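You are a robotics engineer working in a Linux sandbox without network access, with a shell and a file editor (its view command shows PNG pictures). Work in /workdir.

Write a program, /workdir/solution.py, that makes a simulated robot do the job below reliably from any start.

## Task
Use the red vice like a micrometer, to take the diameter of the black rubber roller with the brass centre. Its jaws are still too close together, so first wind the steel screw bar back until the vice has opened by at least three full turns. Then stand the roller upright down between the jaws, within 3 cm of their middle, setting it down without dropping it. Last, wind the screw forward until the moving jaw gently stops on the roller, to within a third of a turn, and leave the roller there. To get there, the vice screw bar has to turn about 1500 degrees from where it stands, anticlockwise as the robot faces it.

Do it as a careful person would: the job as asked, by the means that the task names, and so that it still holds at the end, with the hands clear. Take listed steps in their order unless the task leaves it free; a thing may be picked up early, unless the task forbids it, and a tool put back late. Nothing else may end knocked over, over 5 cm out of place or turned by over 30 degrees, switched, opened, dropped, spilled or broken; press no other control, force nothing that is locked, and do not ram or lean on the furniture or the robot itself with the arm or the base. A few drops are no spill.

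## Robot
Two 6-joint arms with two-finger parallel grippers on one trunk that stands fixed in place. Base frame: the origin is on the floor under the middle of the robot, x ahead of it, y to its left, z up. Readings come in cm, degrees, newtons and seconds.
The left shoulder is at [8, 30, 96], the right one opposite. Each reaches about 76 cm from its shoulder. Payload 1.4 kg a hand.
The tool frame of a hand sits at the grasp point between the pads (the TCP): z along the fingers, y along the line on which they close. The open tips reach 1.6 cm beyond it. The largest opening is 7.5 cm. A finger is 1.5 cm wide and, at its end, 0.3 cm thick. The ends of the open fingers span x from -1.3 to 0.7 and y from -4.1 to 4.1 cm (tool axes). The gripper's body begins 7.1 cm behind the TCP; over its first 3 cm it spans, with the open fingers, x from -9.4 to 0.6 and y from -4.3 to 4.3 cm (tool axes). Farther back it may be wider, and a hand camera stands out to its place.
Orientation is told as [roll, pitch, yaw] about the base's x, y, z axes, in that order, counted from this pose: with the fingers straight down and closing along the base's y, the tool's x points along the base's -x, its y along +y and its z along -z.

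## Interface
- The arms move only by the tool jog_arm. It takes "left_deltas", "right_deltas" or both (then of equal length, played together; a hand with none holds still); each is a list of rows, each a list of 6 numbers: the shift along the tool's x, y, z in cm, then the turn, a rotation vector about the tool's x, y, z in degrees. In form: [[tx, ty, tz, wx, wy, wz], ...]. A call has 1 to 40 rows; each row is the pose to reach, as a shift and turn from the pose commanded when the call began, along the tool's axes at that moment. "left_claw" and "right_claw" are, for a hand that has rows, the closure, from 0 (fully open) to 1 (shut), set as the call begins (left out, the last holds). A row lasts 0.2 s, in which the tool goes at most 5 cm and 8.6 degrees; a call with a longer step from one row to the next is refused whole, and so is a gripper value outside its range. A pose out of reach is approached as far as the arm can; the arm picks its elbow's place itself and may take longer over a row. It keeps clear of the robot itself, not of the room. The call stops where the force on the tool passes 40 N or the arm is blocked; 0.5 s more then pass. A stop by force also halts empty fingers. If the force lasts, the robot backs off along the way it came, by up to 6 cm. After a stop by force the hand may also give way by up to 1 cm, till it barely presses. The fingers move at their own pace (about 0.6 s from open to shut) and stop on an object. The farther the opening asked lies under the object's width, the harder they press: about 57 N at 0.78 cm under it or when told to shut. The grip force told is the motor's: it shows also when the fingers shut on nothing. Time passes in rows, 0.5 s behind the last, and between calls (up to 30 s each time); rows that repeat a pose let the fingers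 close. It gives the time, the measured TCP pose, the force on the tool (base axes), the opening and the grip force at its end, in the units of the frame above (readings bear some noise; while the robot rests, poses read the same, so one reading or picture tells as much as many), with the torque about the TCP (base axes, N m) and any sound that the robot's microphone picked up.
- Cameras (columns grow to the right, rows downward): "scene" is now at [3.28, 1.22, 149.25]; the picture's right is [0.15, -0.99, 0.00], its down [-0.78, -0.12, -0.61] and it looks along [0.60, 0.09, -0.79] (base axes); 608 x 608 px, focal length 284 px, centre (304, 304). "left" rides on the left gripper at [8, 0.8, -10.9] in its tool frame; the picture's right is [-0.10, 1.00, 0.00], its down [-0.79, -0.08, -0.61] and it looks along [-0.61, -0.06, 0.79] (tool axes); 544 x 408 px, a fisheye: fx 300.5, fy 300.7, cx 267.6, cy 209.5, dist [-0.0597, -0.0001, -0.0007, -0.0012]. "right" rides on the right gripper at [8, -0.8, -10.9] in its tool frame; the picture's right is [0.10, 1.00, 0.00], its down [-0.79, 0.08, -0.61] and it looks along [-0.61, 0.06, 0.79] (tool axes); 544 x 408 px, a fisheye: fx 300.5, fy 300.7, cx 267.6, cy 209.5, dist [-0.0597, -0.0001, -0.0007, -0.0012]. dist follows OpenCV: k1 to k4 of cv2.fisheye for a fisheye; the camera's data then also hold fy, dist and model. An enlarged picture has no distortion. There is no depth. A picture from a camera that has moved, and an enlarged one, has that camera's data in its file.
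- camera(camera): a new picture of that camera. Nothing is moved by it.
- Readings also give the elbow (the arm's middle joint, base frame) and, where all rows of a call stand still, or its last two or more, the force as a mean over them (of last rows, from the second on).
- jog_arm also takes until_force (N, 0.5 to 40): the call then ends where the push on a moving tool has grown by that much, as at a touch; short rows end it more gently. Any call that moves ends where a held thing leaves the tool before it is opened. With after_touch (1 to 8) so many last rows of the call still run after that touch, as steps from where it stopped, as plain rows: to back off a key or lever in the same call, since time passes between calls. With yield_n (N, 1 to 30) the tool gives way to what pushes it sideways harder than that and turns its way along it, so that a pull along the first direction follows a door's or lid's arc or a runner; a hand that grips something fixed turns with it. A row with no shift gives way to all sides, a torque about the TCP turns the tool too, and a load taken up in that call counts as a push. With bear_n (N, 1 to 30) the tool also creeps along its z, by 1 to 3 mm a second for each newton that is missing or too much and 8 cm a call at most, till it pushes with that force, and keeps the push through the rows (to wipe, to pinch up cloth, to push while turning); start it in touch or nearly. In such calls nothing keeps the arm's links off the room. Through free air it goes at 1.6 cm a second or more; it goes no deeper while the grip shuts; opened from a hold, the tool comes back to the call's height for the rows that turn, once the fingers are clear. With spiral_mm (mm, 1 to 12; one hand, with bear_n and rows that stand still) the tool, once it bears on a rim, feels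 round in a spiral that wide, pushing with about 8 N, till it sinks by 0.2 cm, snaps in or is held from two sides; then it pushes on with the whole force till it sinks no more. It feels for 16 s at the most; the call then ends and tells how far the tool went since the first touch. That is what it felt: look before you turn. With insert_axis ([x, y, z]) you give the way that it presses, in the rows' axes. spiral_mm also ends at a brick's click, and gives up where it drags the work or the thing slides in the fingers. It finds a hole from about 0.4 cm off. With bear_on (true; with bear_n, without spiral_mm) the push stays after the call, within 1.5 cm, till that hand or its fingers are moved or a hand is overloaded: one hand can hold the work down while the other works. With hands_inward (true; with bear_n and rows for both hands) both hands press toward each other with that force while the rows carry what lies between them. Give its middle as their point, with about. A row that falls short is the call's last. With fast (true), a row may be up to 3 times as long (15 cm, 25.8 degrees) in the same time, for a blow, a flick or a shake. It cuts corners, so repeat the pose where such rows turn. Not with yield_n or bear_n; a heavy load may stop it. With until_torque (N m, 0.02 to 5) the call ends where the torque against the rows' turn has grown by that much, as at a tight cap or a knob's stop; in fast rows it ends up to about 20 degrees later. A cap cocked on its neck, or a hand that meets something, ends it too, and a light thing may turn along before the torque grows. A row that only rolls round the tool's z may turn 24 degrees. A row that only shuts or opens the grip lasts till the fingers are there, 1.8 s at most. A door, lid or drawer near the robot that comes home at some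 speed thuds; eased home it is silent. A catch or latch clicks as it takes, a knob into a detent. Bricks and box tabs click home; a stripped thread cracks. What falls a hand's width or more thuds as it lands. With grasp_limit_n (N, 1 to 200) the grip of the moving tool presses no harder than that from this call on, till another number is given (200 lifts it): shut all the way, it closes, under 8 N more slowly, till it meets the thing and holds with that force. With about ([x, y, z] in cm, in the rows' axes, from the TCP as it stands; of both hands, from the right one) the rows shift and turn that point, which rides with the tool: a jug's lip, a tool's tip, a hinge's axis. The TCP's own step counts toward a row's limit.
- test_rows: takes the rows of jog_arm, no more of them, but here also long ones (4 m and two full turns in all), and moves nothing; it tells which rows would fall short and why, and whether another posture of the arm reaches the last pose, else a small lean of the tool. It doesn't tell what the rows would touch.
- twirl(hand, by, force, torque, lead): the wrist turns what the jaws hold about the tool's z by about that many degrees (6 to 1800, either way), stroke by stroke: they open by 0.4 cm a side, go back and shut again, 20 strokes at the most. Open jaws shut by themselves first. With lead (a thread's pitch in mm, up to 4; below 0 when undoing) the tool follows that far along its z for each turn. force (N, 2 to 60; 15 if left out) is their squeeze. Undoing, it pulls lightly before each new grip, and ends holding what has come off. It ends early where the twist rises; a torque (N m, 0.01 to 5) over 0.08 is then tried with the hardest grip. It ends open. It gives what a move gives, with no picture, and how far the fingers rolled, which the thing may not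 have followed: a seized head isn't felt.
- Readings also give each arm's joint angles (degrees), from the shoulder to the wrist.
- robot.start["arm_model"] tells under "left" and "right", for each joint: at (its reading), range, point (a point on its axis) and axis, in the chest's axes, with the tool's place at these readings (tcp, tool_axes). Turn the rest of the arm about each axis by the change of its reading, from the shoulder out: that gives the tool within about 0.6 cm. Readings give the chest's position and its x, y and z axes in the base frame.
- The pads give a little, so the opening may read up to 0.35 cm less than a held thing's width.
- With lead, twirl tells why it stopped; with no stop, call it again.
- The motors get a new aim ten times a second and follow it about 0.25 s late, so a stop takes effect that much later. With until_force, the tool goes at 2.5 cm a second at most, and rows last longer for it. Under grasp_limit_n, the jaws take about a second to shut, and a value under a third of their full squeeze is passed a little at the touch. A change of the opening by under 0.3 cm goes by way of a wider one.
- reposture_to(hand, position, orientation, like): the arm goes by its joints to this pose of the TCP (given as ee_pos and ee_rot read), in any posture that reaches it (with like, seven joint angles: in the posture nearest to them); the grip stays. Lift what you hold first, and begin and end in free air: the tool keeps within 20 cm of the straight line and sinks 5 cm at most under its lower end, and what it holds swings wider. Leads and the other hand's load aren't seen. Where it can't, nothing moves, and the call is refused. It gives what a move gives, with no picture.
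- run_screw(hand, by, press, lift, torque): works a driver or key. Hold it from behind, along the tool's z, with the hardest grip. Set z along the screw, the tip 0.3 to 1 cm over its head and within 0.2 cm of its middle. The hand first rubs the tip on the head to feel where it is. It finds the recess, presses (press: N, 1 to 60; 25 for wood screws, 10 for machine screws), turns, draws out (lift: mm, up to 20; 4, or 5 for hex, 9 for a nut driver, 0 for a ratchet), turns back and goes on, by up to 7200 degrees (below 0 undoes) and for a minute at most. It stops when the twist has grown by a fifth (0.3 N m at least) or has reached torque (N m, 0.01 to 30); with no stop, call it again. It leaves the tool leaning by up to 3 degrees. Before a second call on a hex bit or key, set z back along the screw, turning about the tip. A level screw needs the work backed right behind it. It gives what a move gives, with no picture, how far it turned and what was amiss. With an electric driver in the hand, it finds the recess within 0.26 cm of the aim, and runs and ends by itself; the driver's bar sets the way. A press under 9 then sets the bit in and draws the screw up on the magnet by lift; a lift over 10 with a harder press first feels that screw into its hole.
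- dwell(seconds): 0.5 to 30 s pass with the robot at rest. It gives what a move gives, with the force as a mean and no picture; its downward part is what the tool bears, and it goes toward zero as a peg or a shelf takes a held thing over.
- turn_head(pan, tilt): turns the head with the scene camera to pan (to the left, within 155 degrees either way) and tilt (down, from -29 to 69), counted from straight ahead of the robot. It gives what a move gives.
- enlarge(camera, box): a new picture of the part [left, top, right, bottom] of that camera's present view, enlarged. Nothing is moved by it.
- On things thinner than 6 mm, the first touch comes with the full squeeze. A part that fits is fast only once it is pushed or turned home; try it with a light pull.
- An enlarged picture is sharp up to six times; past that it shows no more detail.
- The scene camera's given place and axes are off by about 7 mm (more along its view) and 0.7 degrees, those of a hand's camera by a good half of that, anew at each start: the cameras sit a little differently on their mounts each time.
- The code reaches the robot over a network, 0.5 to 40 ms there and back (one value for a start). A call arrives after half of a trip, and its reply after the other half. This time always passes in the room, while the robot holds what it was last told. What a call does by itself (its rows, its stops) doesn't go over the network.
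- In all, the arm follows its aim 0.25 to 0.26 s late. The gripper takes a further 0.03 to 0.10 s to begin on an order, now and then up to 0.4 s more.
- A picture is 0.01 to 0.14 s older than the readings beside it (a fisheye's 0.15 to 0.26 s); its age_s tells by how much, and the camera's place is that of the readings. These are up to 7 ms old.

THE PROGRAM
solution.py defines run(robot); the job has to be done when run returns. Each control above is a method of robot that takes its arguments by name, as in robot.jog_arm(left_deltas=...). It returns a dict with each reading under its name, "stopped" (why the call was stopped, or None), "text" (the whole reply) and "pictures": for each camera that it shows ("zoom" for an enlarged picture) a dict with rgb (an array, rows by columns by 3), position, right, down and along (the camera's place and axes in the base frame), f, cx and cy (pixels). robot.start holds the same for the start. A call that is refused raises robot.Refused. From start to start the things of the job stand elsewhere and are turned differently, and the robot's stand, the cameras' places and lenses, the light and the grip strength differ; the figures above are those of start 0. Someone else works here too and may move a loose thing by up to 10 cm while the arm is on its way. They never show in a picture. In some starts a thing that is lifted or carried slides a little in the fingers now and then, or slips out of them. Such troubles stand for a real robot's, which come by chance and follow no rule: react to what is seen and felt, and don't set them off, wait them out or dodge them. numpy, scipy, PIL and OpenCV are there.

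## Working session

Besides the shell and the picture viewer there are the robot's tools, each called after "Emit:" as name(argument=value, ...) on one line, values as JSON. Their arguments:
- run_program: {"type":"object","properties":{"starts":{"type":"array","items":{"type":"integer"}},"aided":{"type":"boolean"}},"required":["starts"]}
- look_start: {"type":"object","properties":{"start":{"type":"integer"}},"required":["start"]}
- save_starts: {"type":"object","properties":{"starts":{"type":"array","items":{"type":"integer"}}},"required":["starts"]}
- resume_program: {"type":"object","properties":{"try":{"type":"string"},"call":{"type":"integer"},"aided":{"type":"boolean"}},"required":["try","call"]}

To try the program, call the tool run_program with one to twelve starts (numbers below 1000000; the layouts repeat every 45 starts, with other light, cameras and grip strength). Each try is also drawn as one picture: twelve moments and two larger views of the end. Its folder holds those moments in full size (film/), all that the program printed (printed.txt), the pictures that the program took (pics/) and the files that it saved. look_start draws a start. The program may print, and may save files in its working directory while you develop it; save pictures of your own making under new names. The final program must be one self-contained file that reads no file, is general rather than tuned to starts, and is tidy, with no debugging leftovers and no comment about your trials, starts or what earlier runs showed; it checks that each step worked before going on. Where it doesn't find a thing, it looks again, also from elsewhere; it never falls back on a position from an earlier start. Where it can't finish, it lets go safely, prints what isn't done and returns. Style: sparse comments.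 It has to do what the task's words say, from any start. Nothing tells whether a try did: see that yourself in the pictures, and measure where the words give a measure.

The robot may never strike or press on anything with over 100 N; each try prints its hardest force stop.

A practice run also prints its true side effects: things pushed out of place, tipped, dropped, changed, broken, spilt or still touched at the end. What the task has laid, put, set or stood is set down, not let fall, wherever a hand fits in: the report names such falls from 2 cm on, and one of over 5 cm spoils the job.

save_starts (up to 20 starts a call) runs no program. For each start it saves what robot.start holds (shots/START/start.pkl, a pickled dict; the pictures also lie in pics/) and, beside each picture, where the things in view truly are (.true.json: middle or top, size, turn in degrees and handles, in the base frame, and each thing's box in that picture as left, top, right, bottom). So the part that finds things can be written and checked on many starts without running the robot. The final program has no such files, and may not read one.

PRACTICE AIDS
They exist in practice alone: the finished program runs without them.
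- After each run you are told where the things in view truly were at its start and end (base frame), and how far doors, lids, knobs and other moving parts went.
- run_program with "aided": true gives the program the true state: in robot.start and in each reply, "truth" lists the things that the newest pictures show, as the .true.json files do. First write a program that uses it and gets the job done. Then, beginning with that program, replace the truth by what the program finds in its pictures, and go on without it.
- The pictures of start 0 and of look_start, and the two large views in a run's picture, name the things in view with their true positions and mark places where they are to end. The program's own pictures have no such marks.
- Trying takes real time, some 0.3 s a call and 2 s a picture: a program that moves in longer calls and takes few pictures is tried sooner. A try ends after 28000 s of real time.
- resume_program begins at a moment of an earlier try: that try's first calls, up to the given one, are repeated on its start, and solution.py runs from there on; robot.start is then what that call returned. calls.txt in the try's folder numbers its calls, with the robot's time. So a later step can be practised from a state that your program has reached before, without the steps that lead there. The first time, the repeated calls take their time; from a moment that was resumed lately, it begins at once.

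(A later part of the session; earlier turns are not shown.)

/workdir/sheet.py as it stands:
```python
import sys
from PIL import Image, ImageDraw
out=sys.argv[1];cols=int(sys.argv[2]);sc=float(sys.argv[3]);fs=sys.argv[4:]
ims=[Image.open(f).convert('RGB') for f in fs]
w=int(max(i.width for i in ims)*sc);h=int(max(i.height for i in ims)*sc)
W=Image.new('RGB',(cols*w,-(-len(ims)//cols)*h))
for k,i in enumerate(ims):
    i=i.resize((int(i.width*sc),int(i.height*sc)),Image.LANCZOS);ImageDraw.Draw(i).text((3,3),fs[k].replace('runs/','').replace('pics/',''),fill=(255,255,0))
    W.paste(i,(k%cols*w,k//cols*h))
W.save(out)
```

```bash
cd /workdir && cat src/e_job.py src/d_grasp.py src/x_dev.py
```

```text
# ---------------------------------------------------------------- the job

LEAST_OPENING, AIMED_OPENING = 3 * 360, 4 * 360
DIAMETER = 2 * ROLLER_RADIUS


class Job:
    def __init__(self, robot):
        self.robot = robot
        self.arms = [Arm(robot, side) for side in ("left", "right")]
        self.vice = None
        self.screw = self.first_screw = 0.0

    @property
    def gap(self):
        return gap_at(self.screw)

    def clear_hands(self):
        for arm in self.arms:
            arm.park()

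    # ---- looking

    def scenes(self):
        """The head's view as it stands, then from other sides."""
        yield View(self.robot.camera(camera="scene")["pictures"]["scene"])
        for pan, tilt in ((35, 50), (-35, 50), (70, 45), (-70, 45), (0, 45)):
            self.robot.turn_head(pan=pan, tilt=tilt)
            yield View(self.robot.camera(camera="scene")["pictures"]["scene"])

    def enlarged(self, scene, pixel, half):
        half = int(np.clip(half, 25, scene.size.min() // 2 - 1))
        left, top = (int(c) for c in np.clip(np.subtract(pixel, half), 0, scene.size - 2 * half))
        box = [left, top, left + 2 * half, top + 2 * half]
        return View(self.robot.enlarge(camera="scene", box=box)["pictures"]["zoom"], cast=scene.cast)

    def find_vice(self):
        for arm in self.arms:
            arm.calibrate(self.robot.start["pictures"][arm.side])
        self.clear_hands()
        for scene in self.scenes():
            for blob in red_blobs(scene, 5):
                view = self.enlarged(scene, blob_centre(blob), 1.4 * np.sqrt(blob.sum()))
                for patch in red_blobs(view, 25)[:1]:
                    for overlap, guess, gap in match_vice(view, patch)[:4]:
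                        if overlap < 0.6:
                            break
                        pose, gap, fit = fit_vice(view, guess, gap, 2.5, 5, 2)
                        log("vice", round(overlap, 2), pose.p, round(gap, 2), round(fit.share, 2), fit.count)
                        if fit.share > 0.55 and fit.count > 100 and angle_between(pose.R[:, 2], Z) < 5:
                            self.vice = Pose(pose.p, rotation(Z * bearing(pose.R[:, 0])))
                            self.screw = screw_at(gap) + wrap(bar_angle(view, pose, gap)[0] - screw_at(gap), 180)
                            self.first_screw = self.screw
                            for arm in self.arms:
                                arm.vice = self.vice
                            return
        raise Trouble("the vice is not to be seen")

    def overviews(self, *frames):
        """Enlarged views from the head, each with the vice's pose and gap in it; frames are (middle, radius)."""
        for scene in self.scenes():
            for middle, radius in frames:
                centre = self.vice.place(middle)
                pixel = scene.project(centre)
                if scene.shows(pixel[None])[0]:
                    view = self.enlarged(scene, pixel, radius * scene.scale_at(centre))
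                    pose, gap, fit = fit_vice(view, self.vice, self.gap, 1.5, 2, 0.7)
                    log("overview", pose.p, round(gap, 2), round(self.gap, 2), round(fit.share, 2), fit.count)
                    if fit.share > 0.55 and fit.count > 80:
                        yield view, pose, gap

    def read_screw(self):
        """Read the vice like a micrometer: the half turns from the gap, the rest from the bar."""
        for view, pose, gap in self.overviews(([-2, 0, 1], 17)):
            near = screw_at(gap) if abs(screw_at(gap) - self.screw) > 110 else self.screw
            angle, clarity = bar_angle(view, pose, gap)
            self.screw = near + wrap(angle - near, 180) * (clarity > 1.5)
            log("read_screw", round(screw_at(gap)), round(self.screw), round(clarity, 1), "true", true_bar())
            return
        raise Trouble("the vice is not to be seen")

    def hand_views(self):
        """Views over the vice from each hand in turn, with the vice's pose and gap in them."""
        for arm in sorted(self.arms, key=lambda arm: np.linalg.norm(arm.base - self.vice.p)):
            yaw = bearing(X * 15 - self.vice.local(arm.base))
            lookout = arm.pulled_in(Pose(Z * (CARRY_HEIGHT + 8), attitude(yaw, 50)))
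            lookout = lookout.shifted(7 * arm.inward(lookout))
            if arm.slack(arm.outer(lookout)) > 0:
                arm.travel(lookout)
                view = self.sight_from(arm, lookout, 2.0)
                pose = arm.vice_as_read()
                arm.park()
                yield view, pose, self.gap

    def find_roller(self):
        from_head = self.overviews(([9, 3, 0], 22), ([16, 3, -2], 36))
        for view, pose, gap in itertools.chain(from_head, self.hand_views()):
            roller = standing_roller(view, pose, gap)
            if roller:
                log("roller", roller.p, turn_vector(roller.R), true_roller(self))
                return roller.p
        raise Trouble("no upright roller is to be seen")

    def sight(self, arm, view, shift, slack=0.1):
        """Correct an arm by its camera's view of the vice; False if that shows too little of it."""
        pose, _, fit = fit_vice(view, arm.vice_as_read(), self.gap, shift, 2 * shift + 1, slack)
        good = fit.share > 0.5 and fit.count > 30
        if good:
            arm.settle_on(pose)
        log("sight", good, round(fit.share, 2), fit.count, round(self.gap, 2), arm.drift, turn_vector(arm.twist))
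        return good

    def sight_from(self, arm, inner, shift, slack=0.1):
        """Look at the vice from a pose, or failing that from farther back; gives the view."""
        for back in (0, 3, 6):
            arm.go(arm.outer(inner.shifted(back * (arm.inward(inner) + Z / 2))))
            view = arm.picture()
            if self.sight(arm, view, shift + back / 4, slack):
                return view
        raise Trouble(f"the {arm.side} hand's camera does not find the vice")

    # ---- the screw

    def line_up(self, crank):
        """Bring the fingers before the place behind the bar where they go in; gives the bar's angle."""
        for _ in range(3):
            start = crank.first + crank.sense * crank.ahead(self.screw)
            view = self.sight_from(crank.arm, crank.entry(start, self.gap, STAND_OFF), 1.0)
            angle, clarity = bar_angle(view, crank.arm.vice_as_read(), self.gap)
            error = wrap(angle - start, 180)
            log("bar error", round(error, 1), "clarity", round(clarity, 1), "screw", round(self.screw + error), "true", true_bar())
            if clarity < (1.2 if abs(error) < 20 else 2.0):
                return start
            self.screw += error
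            if abs(error) < 15:
                return start + error
        raise Trouble("the screw bar is not where it is expected")

    def push(self, crank, start, way):
        """Push the bar on from start, learning what force that takes; gives its angle and whether it stopped."""
        arm, sense = crank.arm, crank.sense
        front, gone, force, limit = start - sense * ENTRY_LAG, 0.0, 0.0, 8.0
        for _ in range(40):
            gap = gap_at(self.screw + sense * gone)
            feeling = sense < 0 and gap < DIAMETER + 0.05
            if feeling:
                limit = np.percentile(crank.efforts, 90) + 1.3
            wanted = front + sense * np.clip(way - sense * (front - start), 5, 10 if feeling else 20)
            pose, point = crank.pose(wanted, gap)
            pose, push = arm.outer(pose), self.vice.R @ bar_direction(wanted + 90 * sense)
            moved = arm.go(arm.pressing(pose, point, force * push))
            front = crank.front(arm.inner(), gap, wanted)
            softness = (arm.pressing(pose, point, push).place(point) - pose.place(point)) @ push
            force = max(force + 0.8 * sense * np.radians(wanted - front) * CRANK_RADIUS / softness, 0)
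            gone = max(gone, sense * (front - start))
            if gone > 10 and not feeling:
                crank.efforts.append(force)
            at = arm.inner().place(point) + X * (gap + BAR_OUT)
            log("  want %.0f front %.0f screw %.0f true %.0f r %.1f x %.1f force %.1f limit %.1f soft %.2f F %.1f |F| %.0f tilt %.0f" % (wanted, front, self.screw + sense * gone, true_bar(), np.hypot(*at[1:]), at[0], force, limit, softness, -arm.force @ push, np.linalg.norm(arm.force), angle_between(arm.pose.R[:, 2], pose.R[:, 2])))
            if gone > way - 1 or force > limit or not moved:
                break
        self.screw += sense * gone
        return start + sense * gone, force > limit and gone < way - 1

    def stroke(self, crank, start, way):
        """Put the fingers in behind the bar, push it on and draw them out; True if the screw stopped."""
        arm = crank.arm
        before, inside = (arm.outer(crank.entry(start, self.gap, out)) for out in (STAND_OFF, 0))
        if not arm.follow(line(arm.aim, before) + line(before, inside, 1.5)):
            arm.go(before)
            return False
        end, stopped = self.push(crank, start, way)
        loose = crank.pose(end - crank.sense * 10, self.gap)[0]
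        arm.go(arm.outer(loose))
        arm.go(arm.outer(loose.shifted(-X * STAND_OFF)))
        return stopped

    def wind(self, goal):
        """Wind the screw to this angle, half a turn at a time; True if it stops before."""
        sense = 1 if goal > self.screw else -1
        crank = plan_crank(self.arms, sense, (self.gap, gap_at(goal)))
        ready, stopped = crank.entry(crank.first, self.gap, STAND_OFF + 2), False
        crank.arm.travel(ready)
        self.sight_from(crank.arm, ready, 2.0, 0.5)
        crank.arm.grip(0, grasp_limit_n=20)
        for _ in range(int(abs(goal - self.screw) / 150) + 4):
            start, way = self.line_up(crank), sense * (goal - self.screw)
            if stopped or way < 6:
                break
            stopped = self.stroke(crank, start, min(way, 180 - sense * (start - crank.first)))
        self.clear_hands()
        self.read_screw()
        return stopped

    def open_vice(self):
        """The bar is left level, where it is least in the way of the hand that brings the roller."""
        goal = 180 * round((self.first_screw + AIMED_OPENING) / 180)
        for _ in range(2):
            if abs(goal - self.screw) > 12:
                self.wind(goal + 3 * np.sign(goal - self.screw))
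        if self.screw - self.first_screw < LEAST_OPENING + 30 or abs(wrap(self.screw, 180)) > 20:
            raise Trouble("the screw does not turn far enough")

    def close_vice(self):
        if not self.wind(screw_at(DIAMETER - 0.4)):
            raise Trouble("the jaw met nothing")
        stop = self.screw
        if self.gap > DIAMETER + 0.1:
            raise Trouble("the screw stopped with the jaw short of the roller")
        # The stop can only be felt once the rubber is squeezed, so that squeeze is eased off again.
        touch = min(screw_at(DIAMETER) + 15, stop + 106)
        if touch - self.screw > 8:
            self.wind(touch)
        if self.screw - stop > 118:
            raise Trouble("the jaw has come away from the roller")
        if not self.seated(self.find_roller()):
            raise Trouble("the roller is no longer between the jaws")

    # ---- the roller

    def seated(self, foot):
        return foot[2] > SLIDE_TOP - 1 and -self.gap < foot[0] < 0 and abs(foot[1]) < 2.2

    def watch(self, arm, foot, spread):
        """The roller's foot as the hand's camera sees it, near where it is expected."""
        view, vice = arm.picture(), arm.vice_as_read()
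        pose, fit = fit_roller(view, vice.carry(Pose(foot, np.eye(3))), [spread] * 3 + [2, 2], spread, vice, self.gap)
        roller = vice.inverse().carry(pose)
        log("watch", roller.p - foot, turn_vector(roller.R), round(fit.share, 2), fit.count, "hand", arm.inner().p, true_roller(self))
        if fit.share < 0.4 or fit.count < 15:
            raise Trouble("the roller is not where it stood")
        return roller.place(Z * ROLLER_HEIGHT) - Z * ROLLER_HEIGHT

    def check_grip(self, arm):
        if abs(arm.opening - DIAMETER) > 0.7:
            raise Trouble("the roller is not in the fingers")

    def hover(self, move, foot):
        """Bring the whole hand to just above the roller; gives its foot as seen from there."""
        arm, hold = move.arm, holding_pose(foot, move.pick_yaw, move.hold)
        above = arm.lifted(hold, ROLLER_HEIGHT + 0.8 - room(np.vstack(hand_spheres(FULL_OPENING)), hold, [TABLE]))
        arm.travel(above)
        arm.close_in(above)
        return self.watch(arm, foot, 1.5)

    def pick(self, move, foot):
        """Take hold of the roller; gives its pose in the hand."""
        arm = move.arm

        def hold(up):
            return arm.lifted(holding_pose(foot, move.pick_yaw, move.hold), up)

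        for up, spread in ((3.0, 0.7), (0.0, 0.5)):
            arm.close_in(hold(up))
            foot = self.watch(arm, foot, spread)
        if not arm.close_in(hold(0)):
            raise Trouble("the fingers do not get round the roller")
        held = arm.inner().inverse().carry(Pose(foot, np.eye(3)))
        arm.grip(0, grasp_limit_n=200 if move.firm else 25)
        log("gripped", arm.opening, held.p, true_roller(self))
        if not -0.5 < DIAMETER - arm.opening < (0.5 if move.firm else 1.3):
            arm.grip(FULL_OPENING)
            raise Trouble("the fingers did not get hold of the roller")
        return Pose(held.p * [1, 0, 1], held.R)

    def in_hand(self, arm, held):
        """See how the roller now lies in the fingers, and where the hand is; gives the roller's pose in it."""
        view = arm.picture()
        self.check_grip(arm)
        for reach in (0.8, 2.0):
            spread = reach * np.array([0.8, 0.8, 1, 6, 6])
            pose, fit = fit_roller(view, arm.pose.carry(held), spread, reach, arm.vice_as_read(), self.gap)
            new = arm.pose.inverse().carry(pose)
            log("in hand", held.inverse().carry(new).p, turn_vector(held.R.T @ new.R), round(fit.share, 2), fit.count, arm.opening)
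            if fit.share > 0.7 and fit.count > 12:
                held = new
                break
        view.hide(arm.pose.carry(held).place(ROLLER), 6)
        self.sight(arm, view, 0.7)
        return held

    def set_down(self, move, held):
        """Lower the roller on to its target until that bears it; False if it meets something higher up."""
        arm, planned = move.arm, attitude(move.place_yaw, move.hold[0])

        def carrying(height):
            upright = rotation(np.degrees(np.cross(planned @ held.R[:, 2], Z))) @ planned
            pose = Pose(move.target + Z * height - upright @ held.p, upright)
            return arm.pulled_in(pose, arm.inward(pose) * Y if self.seated(move.target) else None, height - 1)

        def report(what):
            log(what, "believed", arm.inner().carry(held).p, turn_vector(arm.inner().carry(held).R)[:2], "true", true_roller(self), arm.force, arm.opening)

        over = JAW_TOP + 1.6 - move.target[2]
        arm.rise()
        arm.close_in(arm.raised(arm.inner()))
        for height, back in ((over, 7), (over, 0), (3.0, 0)):
            self.check_grip(arm)
            arm.close_in(carrying(height).shifted(back * arm.inward(carrying(height))))
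            held = self.in_hand(arm, held)
            if not back:
                arm.close_in(carrying(height))
            report("carry")
        arm.close_in(carrying(1.0))
        report("low")
        aim, heights = arm.aim, []
        for down in np.arange(0.4, 3.7, 0.4):
            arm.go(aim.shifted(-Z * down))
            self.check_grip(arm)
            heights.append(arm.inner().place(held.p)[2] - move.target[2])
            report("down %.1f" % down)
            if len(heights) > 2 and heights[-3] - heights[-1] < 0.2 and heights[-1] < 0.2 + 0.25 * down:
                return True
        return False

    def shift(self, arm, by):
        """Carry the roller a short way, just clear of the bench."""
        start = arm.inner()
        for part, up in ((0.2, 1.2), (1, 1.2), (1, 0.4), (1, -0.4)):
            arm.close_in(start.shifted(part * by + Z * up))
            log("shift", by, arm.opening, true_roller(self))

    def move_roller(self, foot, target):
        move = plan_move(self.arms, foot, target, self.gap)
        arm = move.arm
        lookout = arm.pulled_in(holding_pose(target + Z * 6, move.place_yaw, move.hold))
        lookout = lookout.shifted(7 * arm.inward(lookout))
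        arm.travel(lookout)
        self.sight_from(arm, lookout, 2.0)
        arm.rise()
        arm.sag = Pose(np.zeros(3), np.eye(3))
        seen = self.hover(move, foot)
        move = plan_move([arm], foot, target, self.gap, seen - foot)
        held = self.pick(move, seen)
        if move.firm:
            back = move._replace(target=foot, place_yaw=move.pick_yaw)
            any(self.set_down(attempt, held) for attempt in (move, move, back))
        else:
            self.shift(arm, plan_shift(move, foot, self.gap, seen - foot))
        arm.grip(RELEASE_OPENING)
        log("open", true_roller(self))
        self.clear_hands()

    def seat_roller(self):
        foot = self.find_roller()
        for _ in range(2):
            if not self.seated(foot):
                self.open_vice()
                self.move_roller(foot, np.array([-self.gap / 2, 0, SLIDE_TOP]))
                foot = self.find_roller()
        if not self.seated(foot):
            raise Trouble("the roller does not stand in the middle of the jaws")


def run(robot):
    robot = Spy(robot)
    job = Job(robot)
    steps = [("find the vice", job.find_vice), ("wind the vice open", job.open_vice),
             ("stand the roller between the jaws", job.seat_roller), ("wind the jaw on to the roller", job.close_vice)]
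    done, setbacks = 0, []
    while done < len(steps):
        try:
            steps[done][1]()
            done += 1
        except (Trouble, robot.Refused) as trouble:
            log("TROUBLE", trouble, true_roller(job))
            job.clear_hands()
            setbacks.append(str(trouble))
            if len(setbacks) > 8 or setbacks.count(str(trouble)) > 3:
                print(f"Not done: {'; '.join(name for name, _ in steps[done:])} ({trouble}).")
                return
            # The roller's place is checked anew before the jaw is wound on again.
            done = min(done, 2)
    print(f"The vice reads {job.gap:.1f} cm on the roller.")


# ---------------------------------------------------------------- holding the roller

RELEASE_OPENING = 6.8
# Dip of the fingers, how far below the roller's top they hold it, and how far short of its axis.
HOLDS = np.array([*itertools.product(np.arange(15, 56, 2.5), (0.7, 1.1, 1.6, 2.2), (0.0, 0.5, 1.0)),
                  *itertools.product(np.arange(15, 50, 1.25), (0.3, 0.7), (1.6, 2.1, 2.6))])
FIRM = HOLDS[:, 2] <= 1.0
OBSTACLES = VICE + CLUTTER + BOLTS + [TABLE, LEVEL_BAR]

Move = namedtuple("Move", "cost arm hold firm pick_yaw place_yaw target")


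def holding_pose(foot, yaw, hold):
    dip, below, short = np.asarray(hold).T
    ahead = turned(rotation(np.multiply.outer(yaw, Z)), X)
    p = foot + np.multiply.outer(ROLLER_HEIGHT - below, Z) - ahead * np.asarray(short)[..., None]
    return Pose(p, attitude(yaw, dip))


def hold_costs(arm, foot, gap, opening, error=0.0, holds=HOLDS):
    """For every hold on a roller that stands at foot, the cost of the best yaw and that yaw."""
    yaws = bearing(foot - arm.vice.local(arm.base)) + np.arange(-70, 71, 2.5)
    pose = holding_pose(foot, np.repeat(yaws, len(holds)), np.tile(holds, (len(yaws), 1)))
    reached = arm.outer(pose.shifted(error))
    slack, sideways = arm.slack(reached), arm.joints(*reached)[:, 4]
    cost = 0.5 * shortage(slack, 12, 0) + FORBIDDEN * (slack < -30) + 0.002 * sideways ** 2
    fingers, rest = hand_spheres(opening)
    able = cost < FORBIDDEN
    if able.any():
        low = Pose(pose.p[able], pose.R[able])
        high = arm.raised(low)
        way_up = [Pose(low.p + (high.p - low.p) * part, low.R) for part in (0, 0.2, 0.4, 0.6, 0.8)]
        cost[able] += (shortage(room(fingers, low, OBSTACLES, gap), 1.2, 0.1)
                       + shortage(np.min([room(rest, at, OBSTACLES, gap) for at in way_up], 0), 2.0, 0.0)
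                       + 0.5 * shortage(arm.slack(arm.outer(high), first=3), 18, 4))
    cost = cost.reshape(len(yaws), -1)
    return cost.min(0) + 4 * (2.2 - holds[:, 1]) ** 2 + 3 * holds[:, 2] ** 2, yaws[cost.argmin(0)]


def plan_move(arms, foot, target, gap, error=0.0):
    """The best way to take the roller from foot to target with one hold; error is the arm's own at foot."""
    moves = []
    for arm in arms:
        pick, pick_yaw = hold_costs(arm, foot, gap, FULL_OPENING, error)
        place, place_yaw = hold_costs(arm, target, gap, RELEASE_OPENING)
        cost = pick + np.where(FIRM, place, 100)
        k = cost.argmin()
        moves.append(Move(cost[k], arm, HOLDS[k], FIRM[k], pick_yaw[k], place_yaw[k], target))
    move = min(moves, key=lambda move: move.cost)
    log("move", round(move.cost), move.arm.side, move.hold, round(move.pick_yaw), round(move.place_yaw))
    if move.cost >= FORBIDDEN:
        raise Trouble("neither hand can get at the roller")
    return move


def plan_shift(move, foot, gap, error):
    """The short way to shift a roller that only the fingertips reach, so that it can be held firmly."""
    def cost(by):
        hand = holding_pose(foot + by, move.pick_yaw, move.hold)
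        standing = min(thing.distance(foot + by + Z) for thing in VICE + CLUTTER) - ROLLER_RADIUS
        return (shortage(room(hand_spheres(FULL_OPENING)[1], hand, OBSTACLES, gap), 2.0, 0.0)
                + shortage(standing, 3, 1) + shortage(move.arm.slack(move.arm.outer(hand.shifted(error))), 12, 0)
                + hold_costs(move.arm, foot + by, gap, FULL_OPENING, error, HOLDS[FIRM])[0].min())

    return min(np.insert(circle(4.5, 12), 2, 0, axis=1), key=cost)


# ---- dev
import time, json
np.set_printoptions(precision=2,suppress=True,linewidth=220)
LOG=open('log.txt','w');DUMP=open('dump.txt','w')
def log(*a): print(*a,file=LOG,flush=True)
def dump(arm,aim,r):
    s=arm.side
    print(json.dumps([s,arm.joints(*aim).tolist(),arm.joints(*arm.pose).tolist(),r[s+'_contact_force'],r[s+'_torque'],r[s+'_joint angles']]),file=DUMP,flush=True)
TRUTH={}
MAX_CALLS=1500
class Spy:
    def __init__(s,r):
        s.r=r;s.start=r.start;s.Refused=r.Refused;s.note(r.start);s.n=0;s.t0=time.time()
    def note(s,reply):
        for t in reply.get('truth',[]) or []: TRUTH[t['name']]=t
    def __getattr__(s,n):
        f=getattr(s.r,n)
        def g(**k):
            s.n+=1
            if s.n>MAX_CALLS: raise RuntimeError('watchdog')
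            reply=f(**k);s.note(reply)
            if n in('camera','enlarge'): log('PIC call',s.n,n,k.get('camera'),'t',reply.get('t'),'wall',round(time.time()-s.t0))
            if reply.get('stopped'): log('STOPPED call',s.n,n,reply['stopped'])
            for key in reply:
                if 'reach' in key or 'sound' in key or 'heard' in key: log('NOTE call',s.n,key,reply[key])
            return reply
        return g
def true_bar(): return TRUTH.get('vice screw bar',{}).get('now',np.nan)
def true_roller(job):
    t,b=TRUTH.get('bumper roller'),TRUTH.get('vice screw bar')
    if not t or not b: return None
    if 'pose' not in TRUTH:
        R=rotation(Z*bearing(-np.array(b['axis'])));TRUTH['pose']=Pose(np.array(b['pivot'])+R@[10.75+(b['now']-2880)/600,0,0],R)
    return str(TRUTH['pose'].local(np.array(t['centre'])-Z*3.9))+' tilt %s'%t['tilt']
```

```bash
cd /workdir && cat src/c_arm.py src/d_crank.py
```

```text
# ---------------------------------------------------------------- arms

SHOULDER_HEIGHT, SHOULDER_AHEAD, UPPER_ARM, FOREARM, ELBOW_BEND = 96.0, 2.0, 26.4, 25.23, 13.8
WRIST_LINK, HAND_LENGTH, HAND_OFFSET = 7.39, 16.65, 4.36
CAMERA_PLACE, CAMERA_AXIS = np.array([8.0, 0.0, -10.9]), unit(np.array([-0.61, 0.0, 0.79]))
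JOINT_LOW = np.array([-140, -85, 34, -88, -88, -118])
JOINT_HIGH = np.array([140, 118, 175, 88, 88, 118])
EASY_ELBOW = 44  # A straighter arm is unsteady, and its force reading is unsound.
JOINT_STIFFNESS = np.array([8000, 8000, 8000, 1000, 1000, 1000])  # N cm per radian


def hand_spheres(opening):
    """Centres (tool frame) and radii of balls that fill the fingers, and of those that fill the rest."""
    h = opening / 2
    finger = [(0.45, 0.15, 1.4, 0.25), (-0.4, 0.15, 1.4, 0.25), (0.35, 0.25, 0.4, 0.3), (-1.4, 0.2, 0.4, 0.3),
              (0.25, 0.35, -0.7, 0.4), (-2.4, 0.3, -0.7, 0.4), (0.1, 0.5, -1.9, 0.5), (-3.4, 0.4, -2, 0.5),
              (-0.1, 0.7, -3.3, 0.7), (-0.5, 1, -5, 1), (-5, 0.6, -4.5, 1)]
    fingers = [(x, s * (h + y), z, r) for x, y, z, r in finger for s in (1, -1)]
    rest = [(x, y, -8.3, 1.5) for x in (-0.9, -7.9) for y in (-3.8, 0, 3.8)]
    rest += [(-4.4, 0, -12, 3.0), (-4.4, 0, -16.6, 3.2), (8.7, 0.9, -12, 1.7), (8.7, -0.9, -12, 1.7)]
    rest += [(x, 0, -12.2, 0.9) for x in (0, 2, 4, 6)]
    return np.array(fingers), np.array(rest)


class Arm:
    def __init__(self, robot, side):
        self.robot, self.side = robot, side
        self.sign = 1 if side == "left" else -1
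        self.base = np.array([6.0, 30.0 * self.sign, SHOULDER_HEIGHT])
        self.camera_shift, self.camera_share = np.zeros(3), 0.0
        self.vice, self.drift, self.twist = None, np.zeros(3), np.eye(3)
        self.sag = Pose(np.zeros(3), np.eye(3))
        self.read(robot.start)
        self.aim, self.parked = self.pose, False

    def read(self, reply):
        def get(name):
            return np.array(reply[f"{self.side}_{name}"], float)

        R = Rotation.from_euler("xyz", get("ee_rot"), degrees=True).as_matrix() @ FINGERS_DOWN
        self.pose = Pose(get("ee_pos"), R)
        self.force, self.opening = get("contact_force"), float(get("gripper_width"))
        return reply

    def joints(self, p, R):
        """Joint angles for tool poses (arrays of them too); the elbow's is below its range when out of reach."""
        x, z = R[..., 0], R[..., 2]
        w = p - z * HAND_LENGTH - x * HAND_OFFSET - self.base
        swing = np.arctan2(w[..., 1], w[..., 0])
        out = np.stack([np.cos(swing), np.sin(swing), 0 * swing], -1)
        pitch = (np.arctan2((z * out).sum(-1), z[..., 2]) + 1) % (2 * np.pi) - 1
        side = np.arcsin(np.clip((z * np.cross(Z, out)).sum(-1), -1, 1))
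        r = np.hypot(w[..., 0], w[..., 1]) - SHOULDER_AHEAD - WRIST_LINK * np.sin(pitch)
        h = w[..., 2] - WRIST_LINK * np.cos(pitch)
        c = (r * r + h * h - UPPER_ARM ** 2 - FOREARM ** 2) / (2 * UPPER_ARM * FOREARM)
        bend = np.arccos(np.clip(c, -1, 1)) - np.maximum(c - 1, 0) * 5
        lift = np.arctan2(r, h) - np.arctan2(FOREARM * np.sin(bend), UPPER_ARM + FOREARM * np.cos(bend))
        x0 = out * np.cos(pitch)[..., None] - Z * np.sin(pitch)[..., None]
        roll = np.arctan2((np.cross(z, x0) * x).sum(-1), (x0 * x).sum(-1))
        elbow = bend + np.radians(ELBOW_BEND)
        return np.degrees(np.stack([swing, lift, elbow, pitch - lift - elbow, side, roll], -1))

    def links(self, q):
        """Elbow, wrist and tool pose for joint angles (arrays of them too)."""
        swing, lift, elbow, pitch, side, roll = (np.radians(q[..., k:k + 1]) for k in range(6))
        out = X * np.cos(swing) + Y * np.sin(swing)

        def slope(a):
            return out * np.sin(a) + Z * np.cos(a)

        at_elbow = self.base + out * SHOULDER_AHEAD + UPPER_ARM * slope(lift)
        at_wrist = at_elbow + FOREARM * slope(lift + elbow - np.radians(ELBOW_BEND))
        ahead, x0 = slope(lift + elbow + pitch), slope(lift + elbow + pitch + np.pi / 2)
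        z = ahead * np.cos(side) + np.cross(Z, out) * np.sin(side)
        x = x0 * np.cos(roll) + np.cross(z, x0) * np.sin(roll)
        tcp = at_wrist + WRIST_LINK * ahead + HAND_LENGTH * z + HAND_OFFSET * x
        return at_elbow, at_wrist, Pose(tcp, np.stack([x, np.cross(z, x), z], -1))

    def give(self, q, point, force):
        """How far the joints' aims have to run ahead for a point of the tool to press with this force."""
        here = self.links(q)[2].place(point)
        levers = np.stack([self.links(q + 0.1 * e)[2].place(point) - here for e in np.eye(6)], -2) / np.radians(0.1)
        return np.degrees(levers @ force / JOINT_STIFFNESS)

    def pressing(self, pose, point, force):
        """The aim under which the soft arm stands at the pose while the point presses with the force."""
        q = np.clip(self.joints(*pose), JOINT_LOW, JOINT_HIGH)
        free, loaded = (self.links(angles)[2] for angles in (q, q + self.give(q, point, force)))
        return pose.carry(free.inverse().carry(loaded))

    def slack(self, pose, point=None, force=None, first=0):
        """Degrees left to the nearest limit of the joints from first on."""
        q = self.joints(*pose)
        ahead = q if force is None else q + self.give(q, point, force)
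        return np.minimum(np.minimum(q, ahead) - JOINT_LOW, JOINT_HIGH - np.maximum(q, ahead))[..., first:].min(-1)

    def over_plate(self, pose):
        """Room between the robot's own base plate and the hand and wrist."""
        wrist = self.links(self.joints(*pose))[1]
        return np.minimum(room(hand_spheres(0.0)[1], pose, [ROBOT_PLATE]), ROBOT_PLATE.distance(wrist) - 4.5)

    def inward(self, inner):
        """The level direction (vice frame) in which the arm folds."""
        swing = self.joints(*self.outer(inner))[..., 0]
        return -turned(rotation(np.multiply.outer(swing, Z)), X) @ self.vice.R

    def pulled_in(self, inner, way=None, up=np.inf):
        """A pose in the vice's frame, drawn back as far as the arm's length demands, up above its work."""
        way = self.inward(inner) if way is None else unit(way * [1, 1, 0])
        for _ in range(int(min(2 + 1.5 * up, 40))):
            far = self.joints(*self.outer(inner))[..., 2:3] < min(JOINT_LOW[2] + 2.5 * up, EASY_ELBOW)
            if not far.any():
                break
            inner = inner.shifted(0.4 * way * far)
        return inner

    def lifted(self, inner, up):
        return self.pulled_in(inner.shifted(Z * up), -inner.R[:, 2], up)

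    def raised(self, inner):
        return self.pulled_in(inner.shifted(Z * np.maximum(CARRY_HEIGHT - inner.p[..., 2:], 0)))

    def sweep(self, start, end):
        """Poses from start to end with every joint moving evenly."""
        a, b = self.joints(*start), self.joints(*end)
        n = int(np.abs(b - a).max() / 2) + 1
        fine = [Pose(*pose) for pose in zip(*self.links(a + np.outer(np.arange(1, n + 1) / n, b - a))[2])]
        poses = [start]
        for pose, following in zip(fine[:-1], fine[1:]):
            if len(line(poses[-1], following, 4.0, 7.5)) > 1:
                poses.append(pose)
        return poses[1:] + [end]

    def follow(self, poses, claw=None, **options):
        """Go through the poses; False if the arm stopped or fell short on the way."""
        rows = [row for start, end in zip([self.aim, *poses], poses) for row in line(start, end, 4.5, 8.0)]
        for first in range(0, len(rows), 40):
            batch = rows[first:first + 40]
            call = {f"{self.side}_deltas": [[*map(float, self.aim.local(p)), *map(float, turn_vector(self.aim.R.T @ R))]
                                            for p, R in batch]}
            if claw is not None:
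                call[f"{self.side}_claw"] = float(claw)
            reply = self.read(self.robot.jog_arm(**call, **options))
            dump(self, batch[-1], reply)
            if reply["stopped"] or any(key.startswith(f"{self.side} hand out of reach") for key in reply):
                self.aim = self.pose
                return False
            self.aim = batch[-1]
        return True

    def go(self, pose, step=3.0, **options):
        return self.follow(line(self.aim, pose, step), **options)

    def close_in(self, inner):
        """Go to a pose in the vice's frame and make up for sag and friction; False if it stays off."""
        goal = self.outer(inner)
        self.go(Pose(goal.p + self.sag.p, self.sag.R @ goal.R), step=1.5)
        for tolerance in (0.25, 0.25, 0.25, 0.4, 0.5, 0.6):
            miss, skew = goal.p - self.pose.p, turn_vector(goal.R @ self.pose.R.T)
            if np.linalg.norm(miss) < tolerance and np.linalg.norm(skew) < 6 * tolerance:
                break
            self.sag = Pose(np.clip(self.sag.p + 0.7 * miss, -2.5, 2.5), rotation(0.6 * skew.clip(-4, 4)) @ self.sag.R)
            if not self.go(Pose(goal.p + self.sag.p, self.sag.R @ goal.R)):
                break
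        log("  close_in", self.inner().p, "miss", inner.p - self.inner().p, "sag", self.sag.p, turn_vector(self.sag.R), self.force)
        return np.linalg.norm(goal.p - self.pose.p) < 0.8

    def grip(self, opening, **options):
        return self.follow([self.aim] * 5, claw=np.clip(1 - opening / FULL_OPENING, 0, 1), **options)

    def picture(self):
        """A picture of the hand's camera, with the fingers masked out."""
        self.read(self.robot.dwell(seconds=0.5))
        picture = self.robot.camera(camera=self.side)["pictures"][self.side]
        self.calibrate(picture)
        view = View(picture, self.pose.R @ self.camera_shift)
        for corners in finger_bodies(self.opening):
            view.hide(self.pose.place(corners))
        return view

    def calibrate(self, picture):
        if self.camera_share < 0.85 and self.opening > FULL_OPENING - 0.2:
            fit = fit_fingers(View(picture), self.pose, self.opening)
            if fit.share > max(self.camera_share, 0.5):
                self.camera_shift, self.camera_share = fit.x - Z * 0.1, fit.share

    def rise(self):
        """Up into the free air above the vice."""
        start = self.inner(self.aim)
        poses = [start] + [self.lifted(start, up) for up in (1, 2, 3, 4) if start.p[2] + up < CARRY_HEIGHT]
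        poses += map(self.pulled_in, line(poses[-1], self.raised(poses[-1]), 2.0))
        return self.follow([self.outer(pose) for pose in poses])

    def travel(self, inner):
        """Go to a pose in the vice's frame from above."""
        self.parked = False
        above = self.outer(self.raised(inner))
        if not self.follow(self.sweep(self.aim, above) + line(above, self.outer(inner))):
            raise Trouble(f"the {self.side} arm was stopped on its way")

    def park(self):
        if not self.parked:
            self.rise() if self.vice else self.go(self.aim.shifted(Z * 9))
            rest = Pose(np.array([20.0, 48.0 * self.sign, 104.0]), attitude(52 * self.sign, 60))
            self.parked = self.follow(self.sweep(self.aim, rest), claw=0)

    def outer(self, inner):
        """The pose to command for one in the vice's frame."""
        p, R = self.vice.carry(inner)
        return Pose(p + self.drift, self.twist @ R)

    def inner(self, pose=None):
        p, R = pose or self.pose
        return self.vice.inverse().carry(Pose(p - self.drift, self.twist.T @ R))

    def vice_as_read(self):
        return self.pose.carry(self.inner().inverse())

    def settle_on(self, seen):
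        """Take up the error of the readings, given the vice's pose as the hand's camera sees it."""
        p, R = self.vice.carry(seen.inverse().carry(self.pose))
        self.drift, self.twist = self.pose.p - p, self.pose.R @ R.T


# ---------------------------------------------------------------- pushing the bar round

CRANK_RADIUS, CRANK_DEPTH, BAR_RADIUS = 6.2, 1.5, 0.45
ENTRY_LAG, STAND_OFF, NODE = 30, 4.0, 15
TIP_CORNERS = np.array([(x, y, 1.6) for x in (0.65, -0.5) for y in (0.3, -0.3)])
TIP_EDGES = np.array([(x, y * s, 1.0) for x, y in ((0.06, -0.24), (1.0, -0.1)) for s in (1, -1)])
CRANK_GRID = np.stack(np.meshgrid(np.arange(-50, 51, 10), np.arange(-10, 51, 10), np.arange(-120, 121, 15),
                                  indexing="ij"), -1)


def tip_section(R, depth):
    """Where the edges of the shut fingers (tool frame) cross the bar's plane, passed by depth."""
    ahead, steepness = R[..., 0, :] @ TIP_CORNERS.T, np.maximum(R[..., 0, :] @ TIP_EDGES.T, 0.3)
    return TIP_CORNERS - TIP_EDGES * ((ahead - ahead.mean(-1, keepdims=True) + depth) / steepness)[..., None]


def pushing_pose(R, angle, sense, gap):
    """The tool's pose (vice frame) with the fingers against a bar at this angle, and their point of touch."""
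    push, section = bar_direction(angle + 90 * sense), tip_section(R, CRANK_DEPTH)
    weight = np.exp(turned(section, push @ R) / 0.3)[..., None]
    point = (weight * section).sum(-2) / weight.sum(-2)
    touch = bar_direction(angle) * CRANK_RADIUS - push * BAR_RADIUS - X * (gap + BAR_OUT)
    return Pose(touch - turned(R, point), R), point


class Crank:
    """A half turn of the bar from the angle first on, with the hand's yaw, dip and roll along it."""

    def __init__(self, arm, sense, first, course):
        self.arm, self.sense, self.first, self.course = arm, sense, first, np.array(course, float)
        self.efforts = [2.5] * 3

    def pose(self, angle, gap):
        nodes = np.arange(len(self.course)) * NODE - ENTRY_LAG
        R = attitude(*(np.interp(self.sense * (angle - self.first), nodes, column) for column in self.course.T))
        return pushing_pose(R, angle, self.sense, gap)

    def ahead(self, screw):
        """How far along the half turn one end of the bar stands."""
        return (self.sense * (screw - self.first) + 15) % 180 - 15

    def entry(self, angle, gap, out):
        """The pose behind a bar at this angle, drawn out from the bar's plane."""
        return self.pose(angle - self.sense * ENTRY_LAG, gap)[0].shifted(-X * out)

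    def return_slack(self, gap):
        """Degrees left to the joints' limits on the straight ways back to the beginning."""
        begin, *ends = (self.arm.outer(self.entry(self.first + self.sense * ahead, gap, STAND_OFF))
                        for ahead in (0, 90, 150, 180 + ENTRY_LAG - 10))
        poses = [pose for end in ends for pose in line(end, begin, 1.5, 20)]
        return self.arm.slack(Pose(*map(np.array, zip(*poses)))).min()

    def front(self, tool, gap, near):
        """The angle of a bar that lies against the fingers of this tool."""
        corners = tool.place(tip_section(tool.R, tool.place(TIP_CORNERS)[:, 0].mean() + gap + BAR_OUT))
        return near + self.sense * max(self.sense * wrap(bar_bearing(corner) - near)
                                       + np.degrees(BAR_RADIUS / np.hypot(*corner[1:])) for corner in corners)


def crank_costs(arm, sense, angle, gaps):
    """For all attitudes, how badly they suit pushing the bar at this angle, and going in or out there."""
    R = attitude(*CRANK_GRID.reshape(-1, 3).T)
    fingers, rest = hand_spheres(0.0)
    push, edges = bar_direction(angle + 90 * sense), unit(TIP_EDGES) @ np.swapaxes(R, 1, 2)
    (near, point), (far, _) = (pushing_pose(R, angle, sense, gap) for gap in (min(gaps), max(gaps)))
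    drawn_out = arm.outer(far.shifted(-X * STAND_OFF))
    slack = np.minimum(*(arm.slack(arm.outer(pose), point, 7 * arm.vice.R @ push) for pose in (near, far)))
    clearance = np.min([room(fingers, near, VICE[5:], min(gaps)) + 0.5,
                        room(rest, near, VICE[5:] + [TABLE, BAR_SWEEP], min(gaps)),
                        arm.over_plate(arm.outer(far)) - 0.5], 0)
    slope = np.degrees(np.arctan2(-edges @ push, edges[..., 0])).max(1)
    crowding = shortage(clearance, 2.2, 0.8) + shortage(edges[..., 0].min(1), 0.45, 0.2)
    sideways = np.abs(arm.joints(*arm.outer(far))[:, 4])
    pushing = (crowding + shortage(slack, 15, 3) + shortage(-slope, -10, -45) + shortage(-sideways, -45, -80)
               + 2 * (1 - R[..., 0] @ push) + 5 * (1 - R[:, 0, 2]))
    to_jaw = unit(arm.vice.place([-max(gaps) - 2, 0, 2]) - drawn_out.place(CAMERA_PLACE))
    aside = np.degrees(np.arccos((to_jaw * turned(drawn_out.R, CAMERA_AXIS)).sum(1)))
    entering = (crowding + shortage(arm.slack(drawn_out), 12, 2) + shortage(arm.over_plate(drawn_out), 2.5, 1)
                + 0.3 * np.maximum(aside - 25, 0))
    return pushing.reshape(CRANK_GRID.shape[:3]), entering.reshape(CRANK_GRID.shape[:3])


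def cheapest_course(costs):
    """Attitudes that change gently from node to node, given the cost of each at each node; with their sum."""
    totals = [costs[0]]
    for cost in costs[1:]:
        totals.append(cost + np.minimum(totals[-1], minimum_filter(totals[-1], 3, mode="nearest") + 0.5))
    cells = np.moveaxis(np.indices(CRANK_GRID.shape[:3]), 0, -1)
    path = [np.unravel_index(totals[-1].argmin(), totals[-1].shape)]
    for total in totals[-2::-1]:
        apart = np.abs(cells - path[-1]).max(-1)
        path.append(np.unravel_index((total + np.where(apart > 1, np.inf, 0.5 * apart)).argmin(), total.shape))
    return totals[-1].min(), [CRANK_GRID[cell] for cell in path[::-1]]


def plan_crank(arms, sense, gaps):
    """The arm, half circle and attitudes that push the bar most safely."""
    plans = []
    for arm in arms:
        costs = {angle: crank_costs(arm, sense, angle, gaps) for angle in range(0, 360, NODE)}
        for first in costs:
            nodes = [(ahead, *costs[(first + sense * ahead) % 360]) for ahead in range(-ENTRY_LAG, 181, NODE)]
            cost, course = cheapest_course([pushing * (ahead >= 0) + entering * (ahead < 0 or ahead == 180)
                                            for ahead, pushing, entering in nodes])
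            if cost < FORBIDDEN:
                crank = Crank(arm, sense, first, course)
                plans.append((cost + shortage(crank.return_slack(max(gaps)), 10, 2), crank))
    cost, crank = min(plans, key=lambda plan: plan[0], default=(FORBIDDEN, None))
    if cost >= FORBIDDEN:
        raise Trouble("neither hand can get at the screw bar")
    log("crank", crank.arm.side, sense, crank.first, round(cost), round(crank.return_slack(max(gaps))), crank.course.astype(int).tolist())
    return crank
```

```bash
cd /workdir && P=runs/029_start1046/pics; python sheet.py v/a.png 4 0.7 $P/236_left.png $P/248_left.png $P/258_left.png $P/267_left.png $P/283_left.png $P/295_left.png $P/304_left.png $P/314_left.png $P/329_left.png $P/341_left.png $P/345_left.png $P/349_left.png $P/360_left.png $P/368_left.png $P/372_left.png $P/375_left.png
```

```text
(no output)
```

View /workdir/v/a.png

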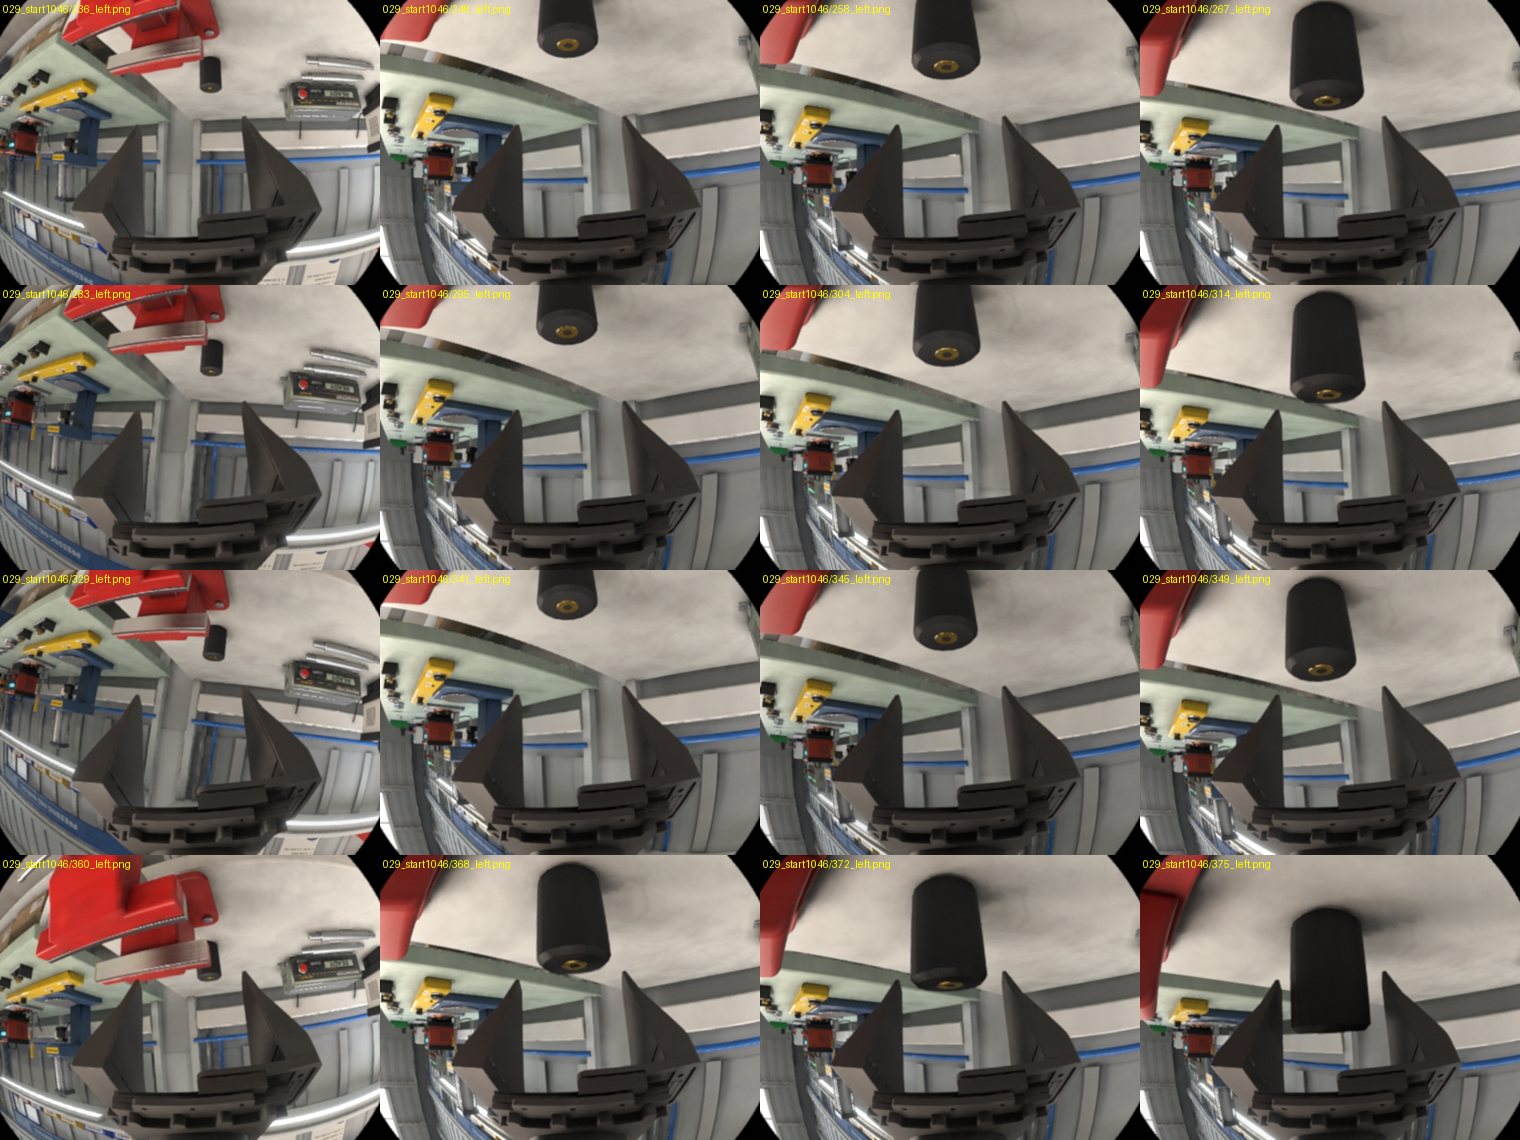

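```bash
cd /workdir && sed -n '225,380p' runs/029_start1046/calls.txt | cut -c1-150 | head -170; ls runs/029_start1046/film
```

```text
225 297.5 s jog_arm
226 298.3 s jog_arm
227 299.0 s jog_arm
228 299.7 s jog_arm
229 300.4 s jog_arm
230 301.1 s jog_arm
231 302.0 s jog_arm
232 303.0 s dwell
233 303.0 s camera
234 303.8 s jog_arm
235 304.5 s jog_arm
236 305.2 s jog_arm
237 305.9 s jog_arm
238 306.7 s jog_arm
239 307.4 s jog_arm
240 308.1 s jog_arm
241 311.4 s jog_arm
242 314.6 s jog_arm
243 314.6 s camera
244 314.6 s enlarge
245 324.4 s jog_arm
246 325.1 s jog_arm
247 326.1 s dwell
248 326.1 s camera
249 327.8 s jog_arm
250 330.7 s jog_arm
251 331.4 s jog_arm
252 332.2 s jog_arm
253 332.9 s jog_arm
254 333.6 s jog_arm
255 334.3 s jog_arm
256 335.2 s jog_arm
257 335.9 s jog_arm
258 336.9 s dwell
259 336.9 s camera
260 342.9 s jog_arm
261 343.6 s jog_arm
262 344.4 s jog_arm
263 345.1 s jog_arm
264 345.8 s jog_arm
265 346.6 s jog_arm
266 347.5 s jog_arm
267 348.6 s dwell
268 348.6 s camera
269 349.5 s jog_arm
270 350.4 s jog_arm
271 351.2 s jog_arm
272 351.9 s jog_arm
273 352.6 s jog_arm
274 353.3 s jog_arm
275 354.1 s jog_arm
276 355.1 s dwell
277 355.1 s camera
278 355.9 s jog_arm
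279 356.6 s jog_arm
280 357.3 s jog_arm
281 358.0 s jog_arm
282 358.8 s jog_arm
283 359.5 s jog_arm
284 360.2 s jog_arm
285 363.5 s jog_arm
286 366.6 s jog_arm
287 366.6 s camera
288 366.6 s enlarge
289 376.3 s jog_arm
290 377.0 s jog_arm
291 378.0 s dwell
292 378.1 s camera
293 379.8 s jog_arm
294 382.7 s jog_arm
295 383.4 s jog_arm
296 384.5 s jog_arm
297 385.2 s jog_arm
298 385.9 s jog_arm
299 386.7 s jog_arm
300 387.4 s jog_arm
301 388.2 s jog_arm
302 389.2 s dwell
303 389.2 s camera
304 394.8 s jog_arm
305 395.7 s jog_arm
306 396.7 s dwell
307 396.8 s camera
308 397.8 s jog_arm
309 398.6 s jog_arm
310 399.6 s dwell
311 399.6 s camera
312 400.6 s jog_arm
313 401.5 s jog_arm
314 404.4 s jog_arm
315 407.5 s jog_arm
316 407.6 s camera
317 407.6 s enlarge
318 417.1 s jog_arm
319 417.9 s jog_arm
320 418.9 s dwell
321 418.9 s camera
322 420.6 s jog_arm
323 423.5 s jog_arm
324 424.2 s jog_arm
325 424.9 s jog_arm
326 425.7 s jog_arm
327 426.4 s jog_arm
328 427.4 s dwell
329 427.4 s camera
330 433.4 s jog_arm
331 434.5 s dwell
332 434.5 s camera
333 435.7 s jog_arm
334 436.7 s dwell
335 436.7 s camera
336 437.5 s jog_arm
337 438.2 s jog_arm
338 438.9 s jog_arm
339 439.6 s jog_arm
340 440.4 s jog_arm
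341 442.1 s jog_arm
342 444.8 s jog_arm
343 445.7 s jog_arm
344 446.4 s jog_arm
345 450.2 s jog_arm
346 451.0 s jog_arm
347 452.0 s dwell
348 452.0 s camera
349 453.9 s jog_arm
350 454.6 s jog_arm
351 455.6 s dwell
352 455.6 s camera
353 456.6 s jog_arm
354 457.9 s jog_arm
355 458.7 s jog_arm
356 459.4 s jog_arm
357 460.4 s dwell
358 460.4 s camera
359 461.4 s jog_arm
360 462.3 s jog_arm
361 463.0 s jog_arm
362 463.8 s jog_arm
363 464.5 s jog_arm
364 465.2 s jog_arm
365 465.9 s jog_arm
366 467.6 s jog_arm
367 469.8 s jog_arm
368 473.3 s jog_arm
369 473.3 s camera
370 473.4 s enlarge
371 482.8 s jog_arm
372 483.5 s jog_arm
373 484.5 s dwell
374 484.6 s camera
375 490.7 s jog_arm
376 491.8 s jog_arm
377 492.8 s dwell
378 492.8 s camera
379 494.4 s jog_arm
380 495.8 s jog_arm
00_0s.png
01_32s.png
02_80s.png
03_115s.png
04_163s.png
05_223s.png
06_315s.png
07_408s.png
08_498s.png
09_586s.png
10_714s.png
11_729s.png
```

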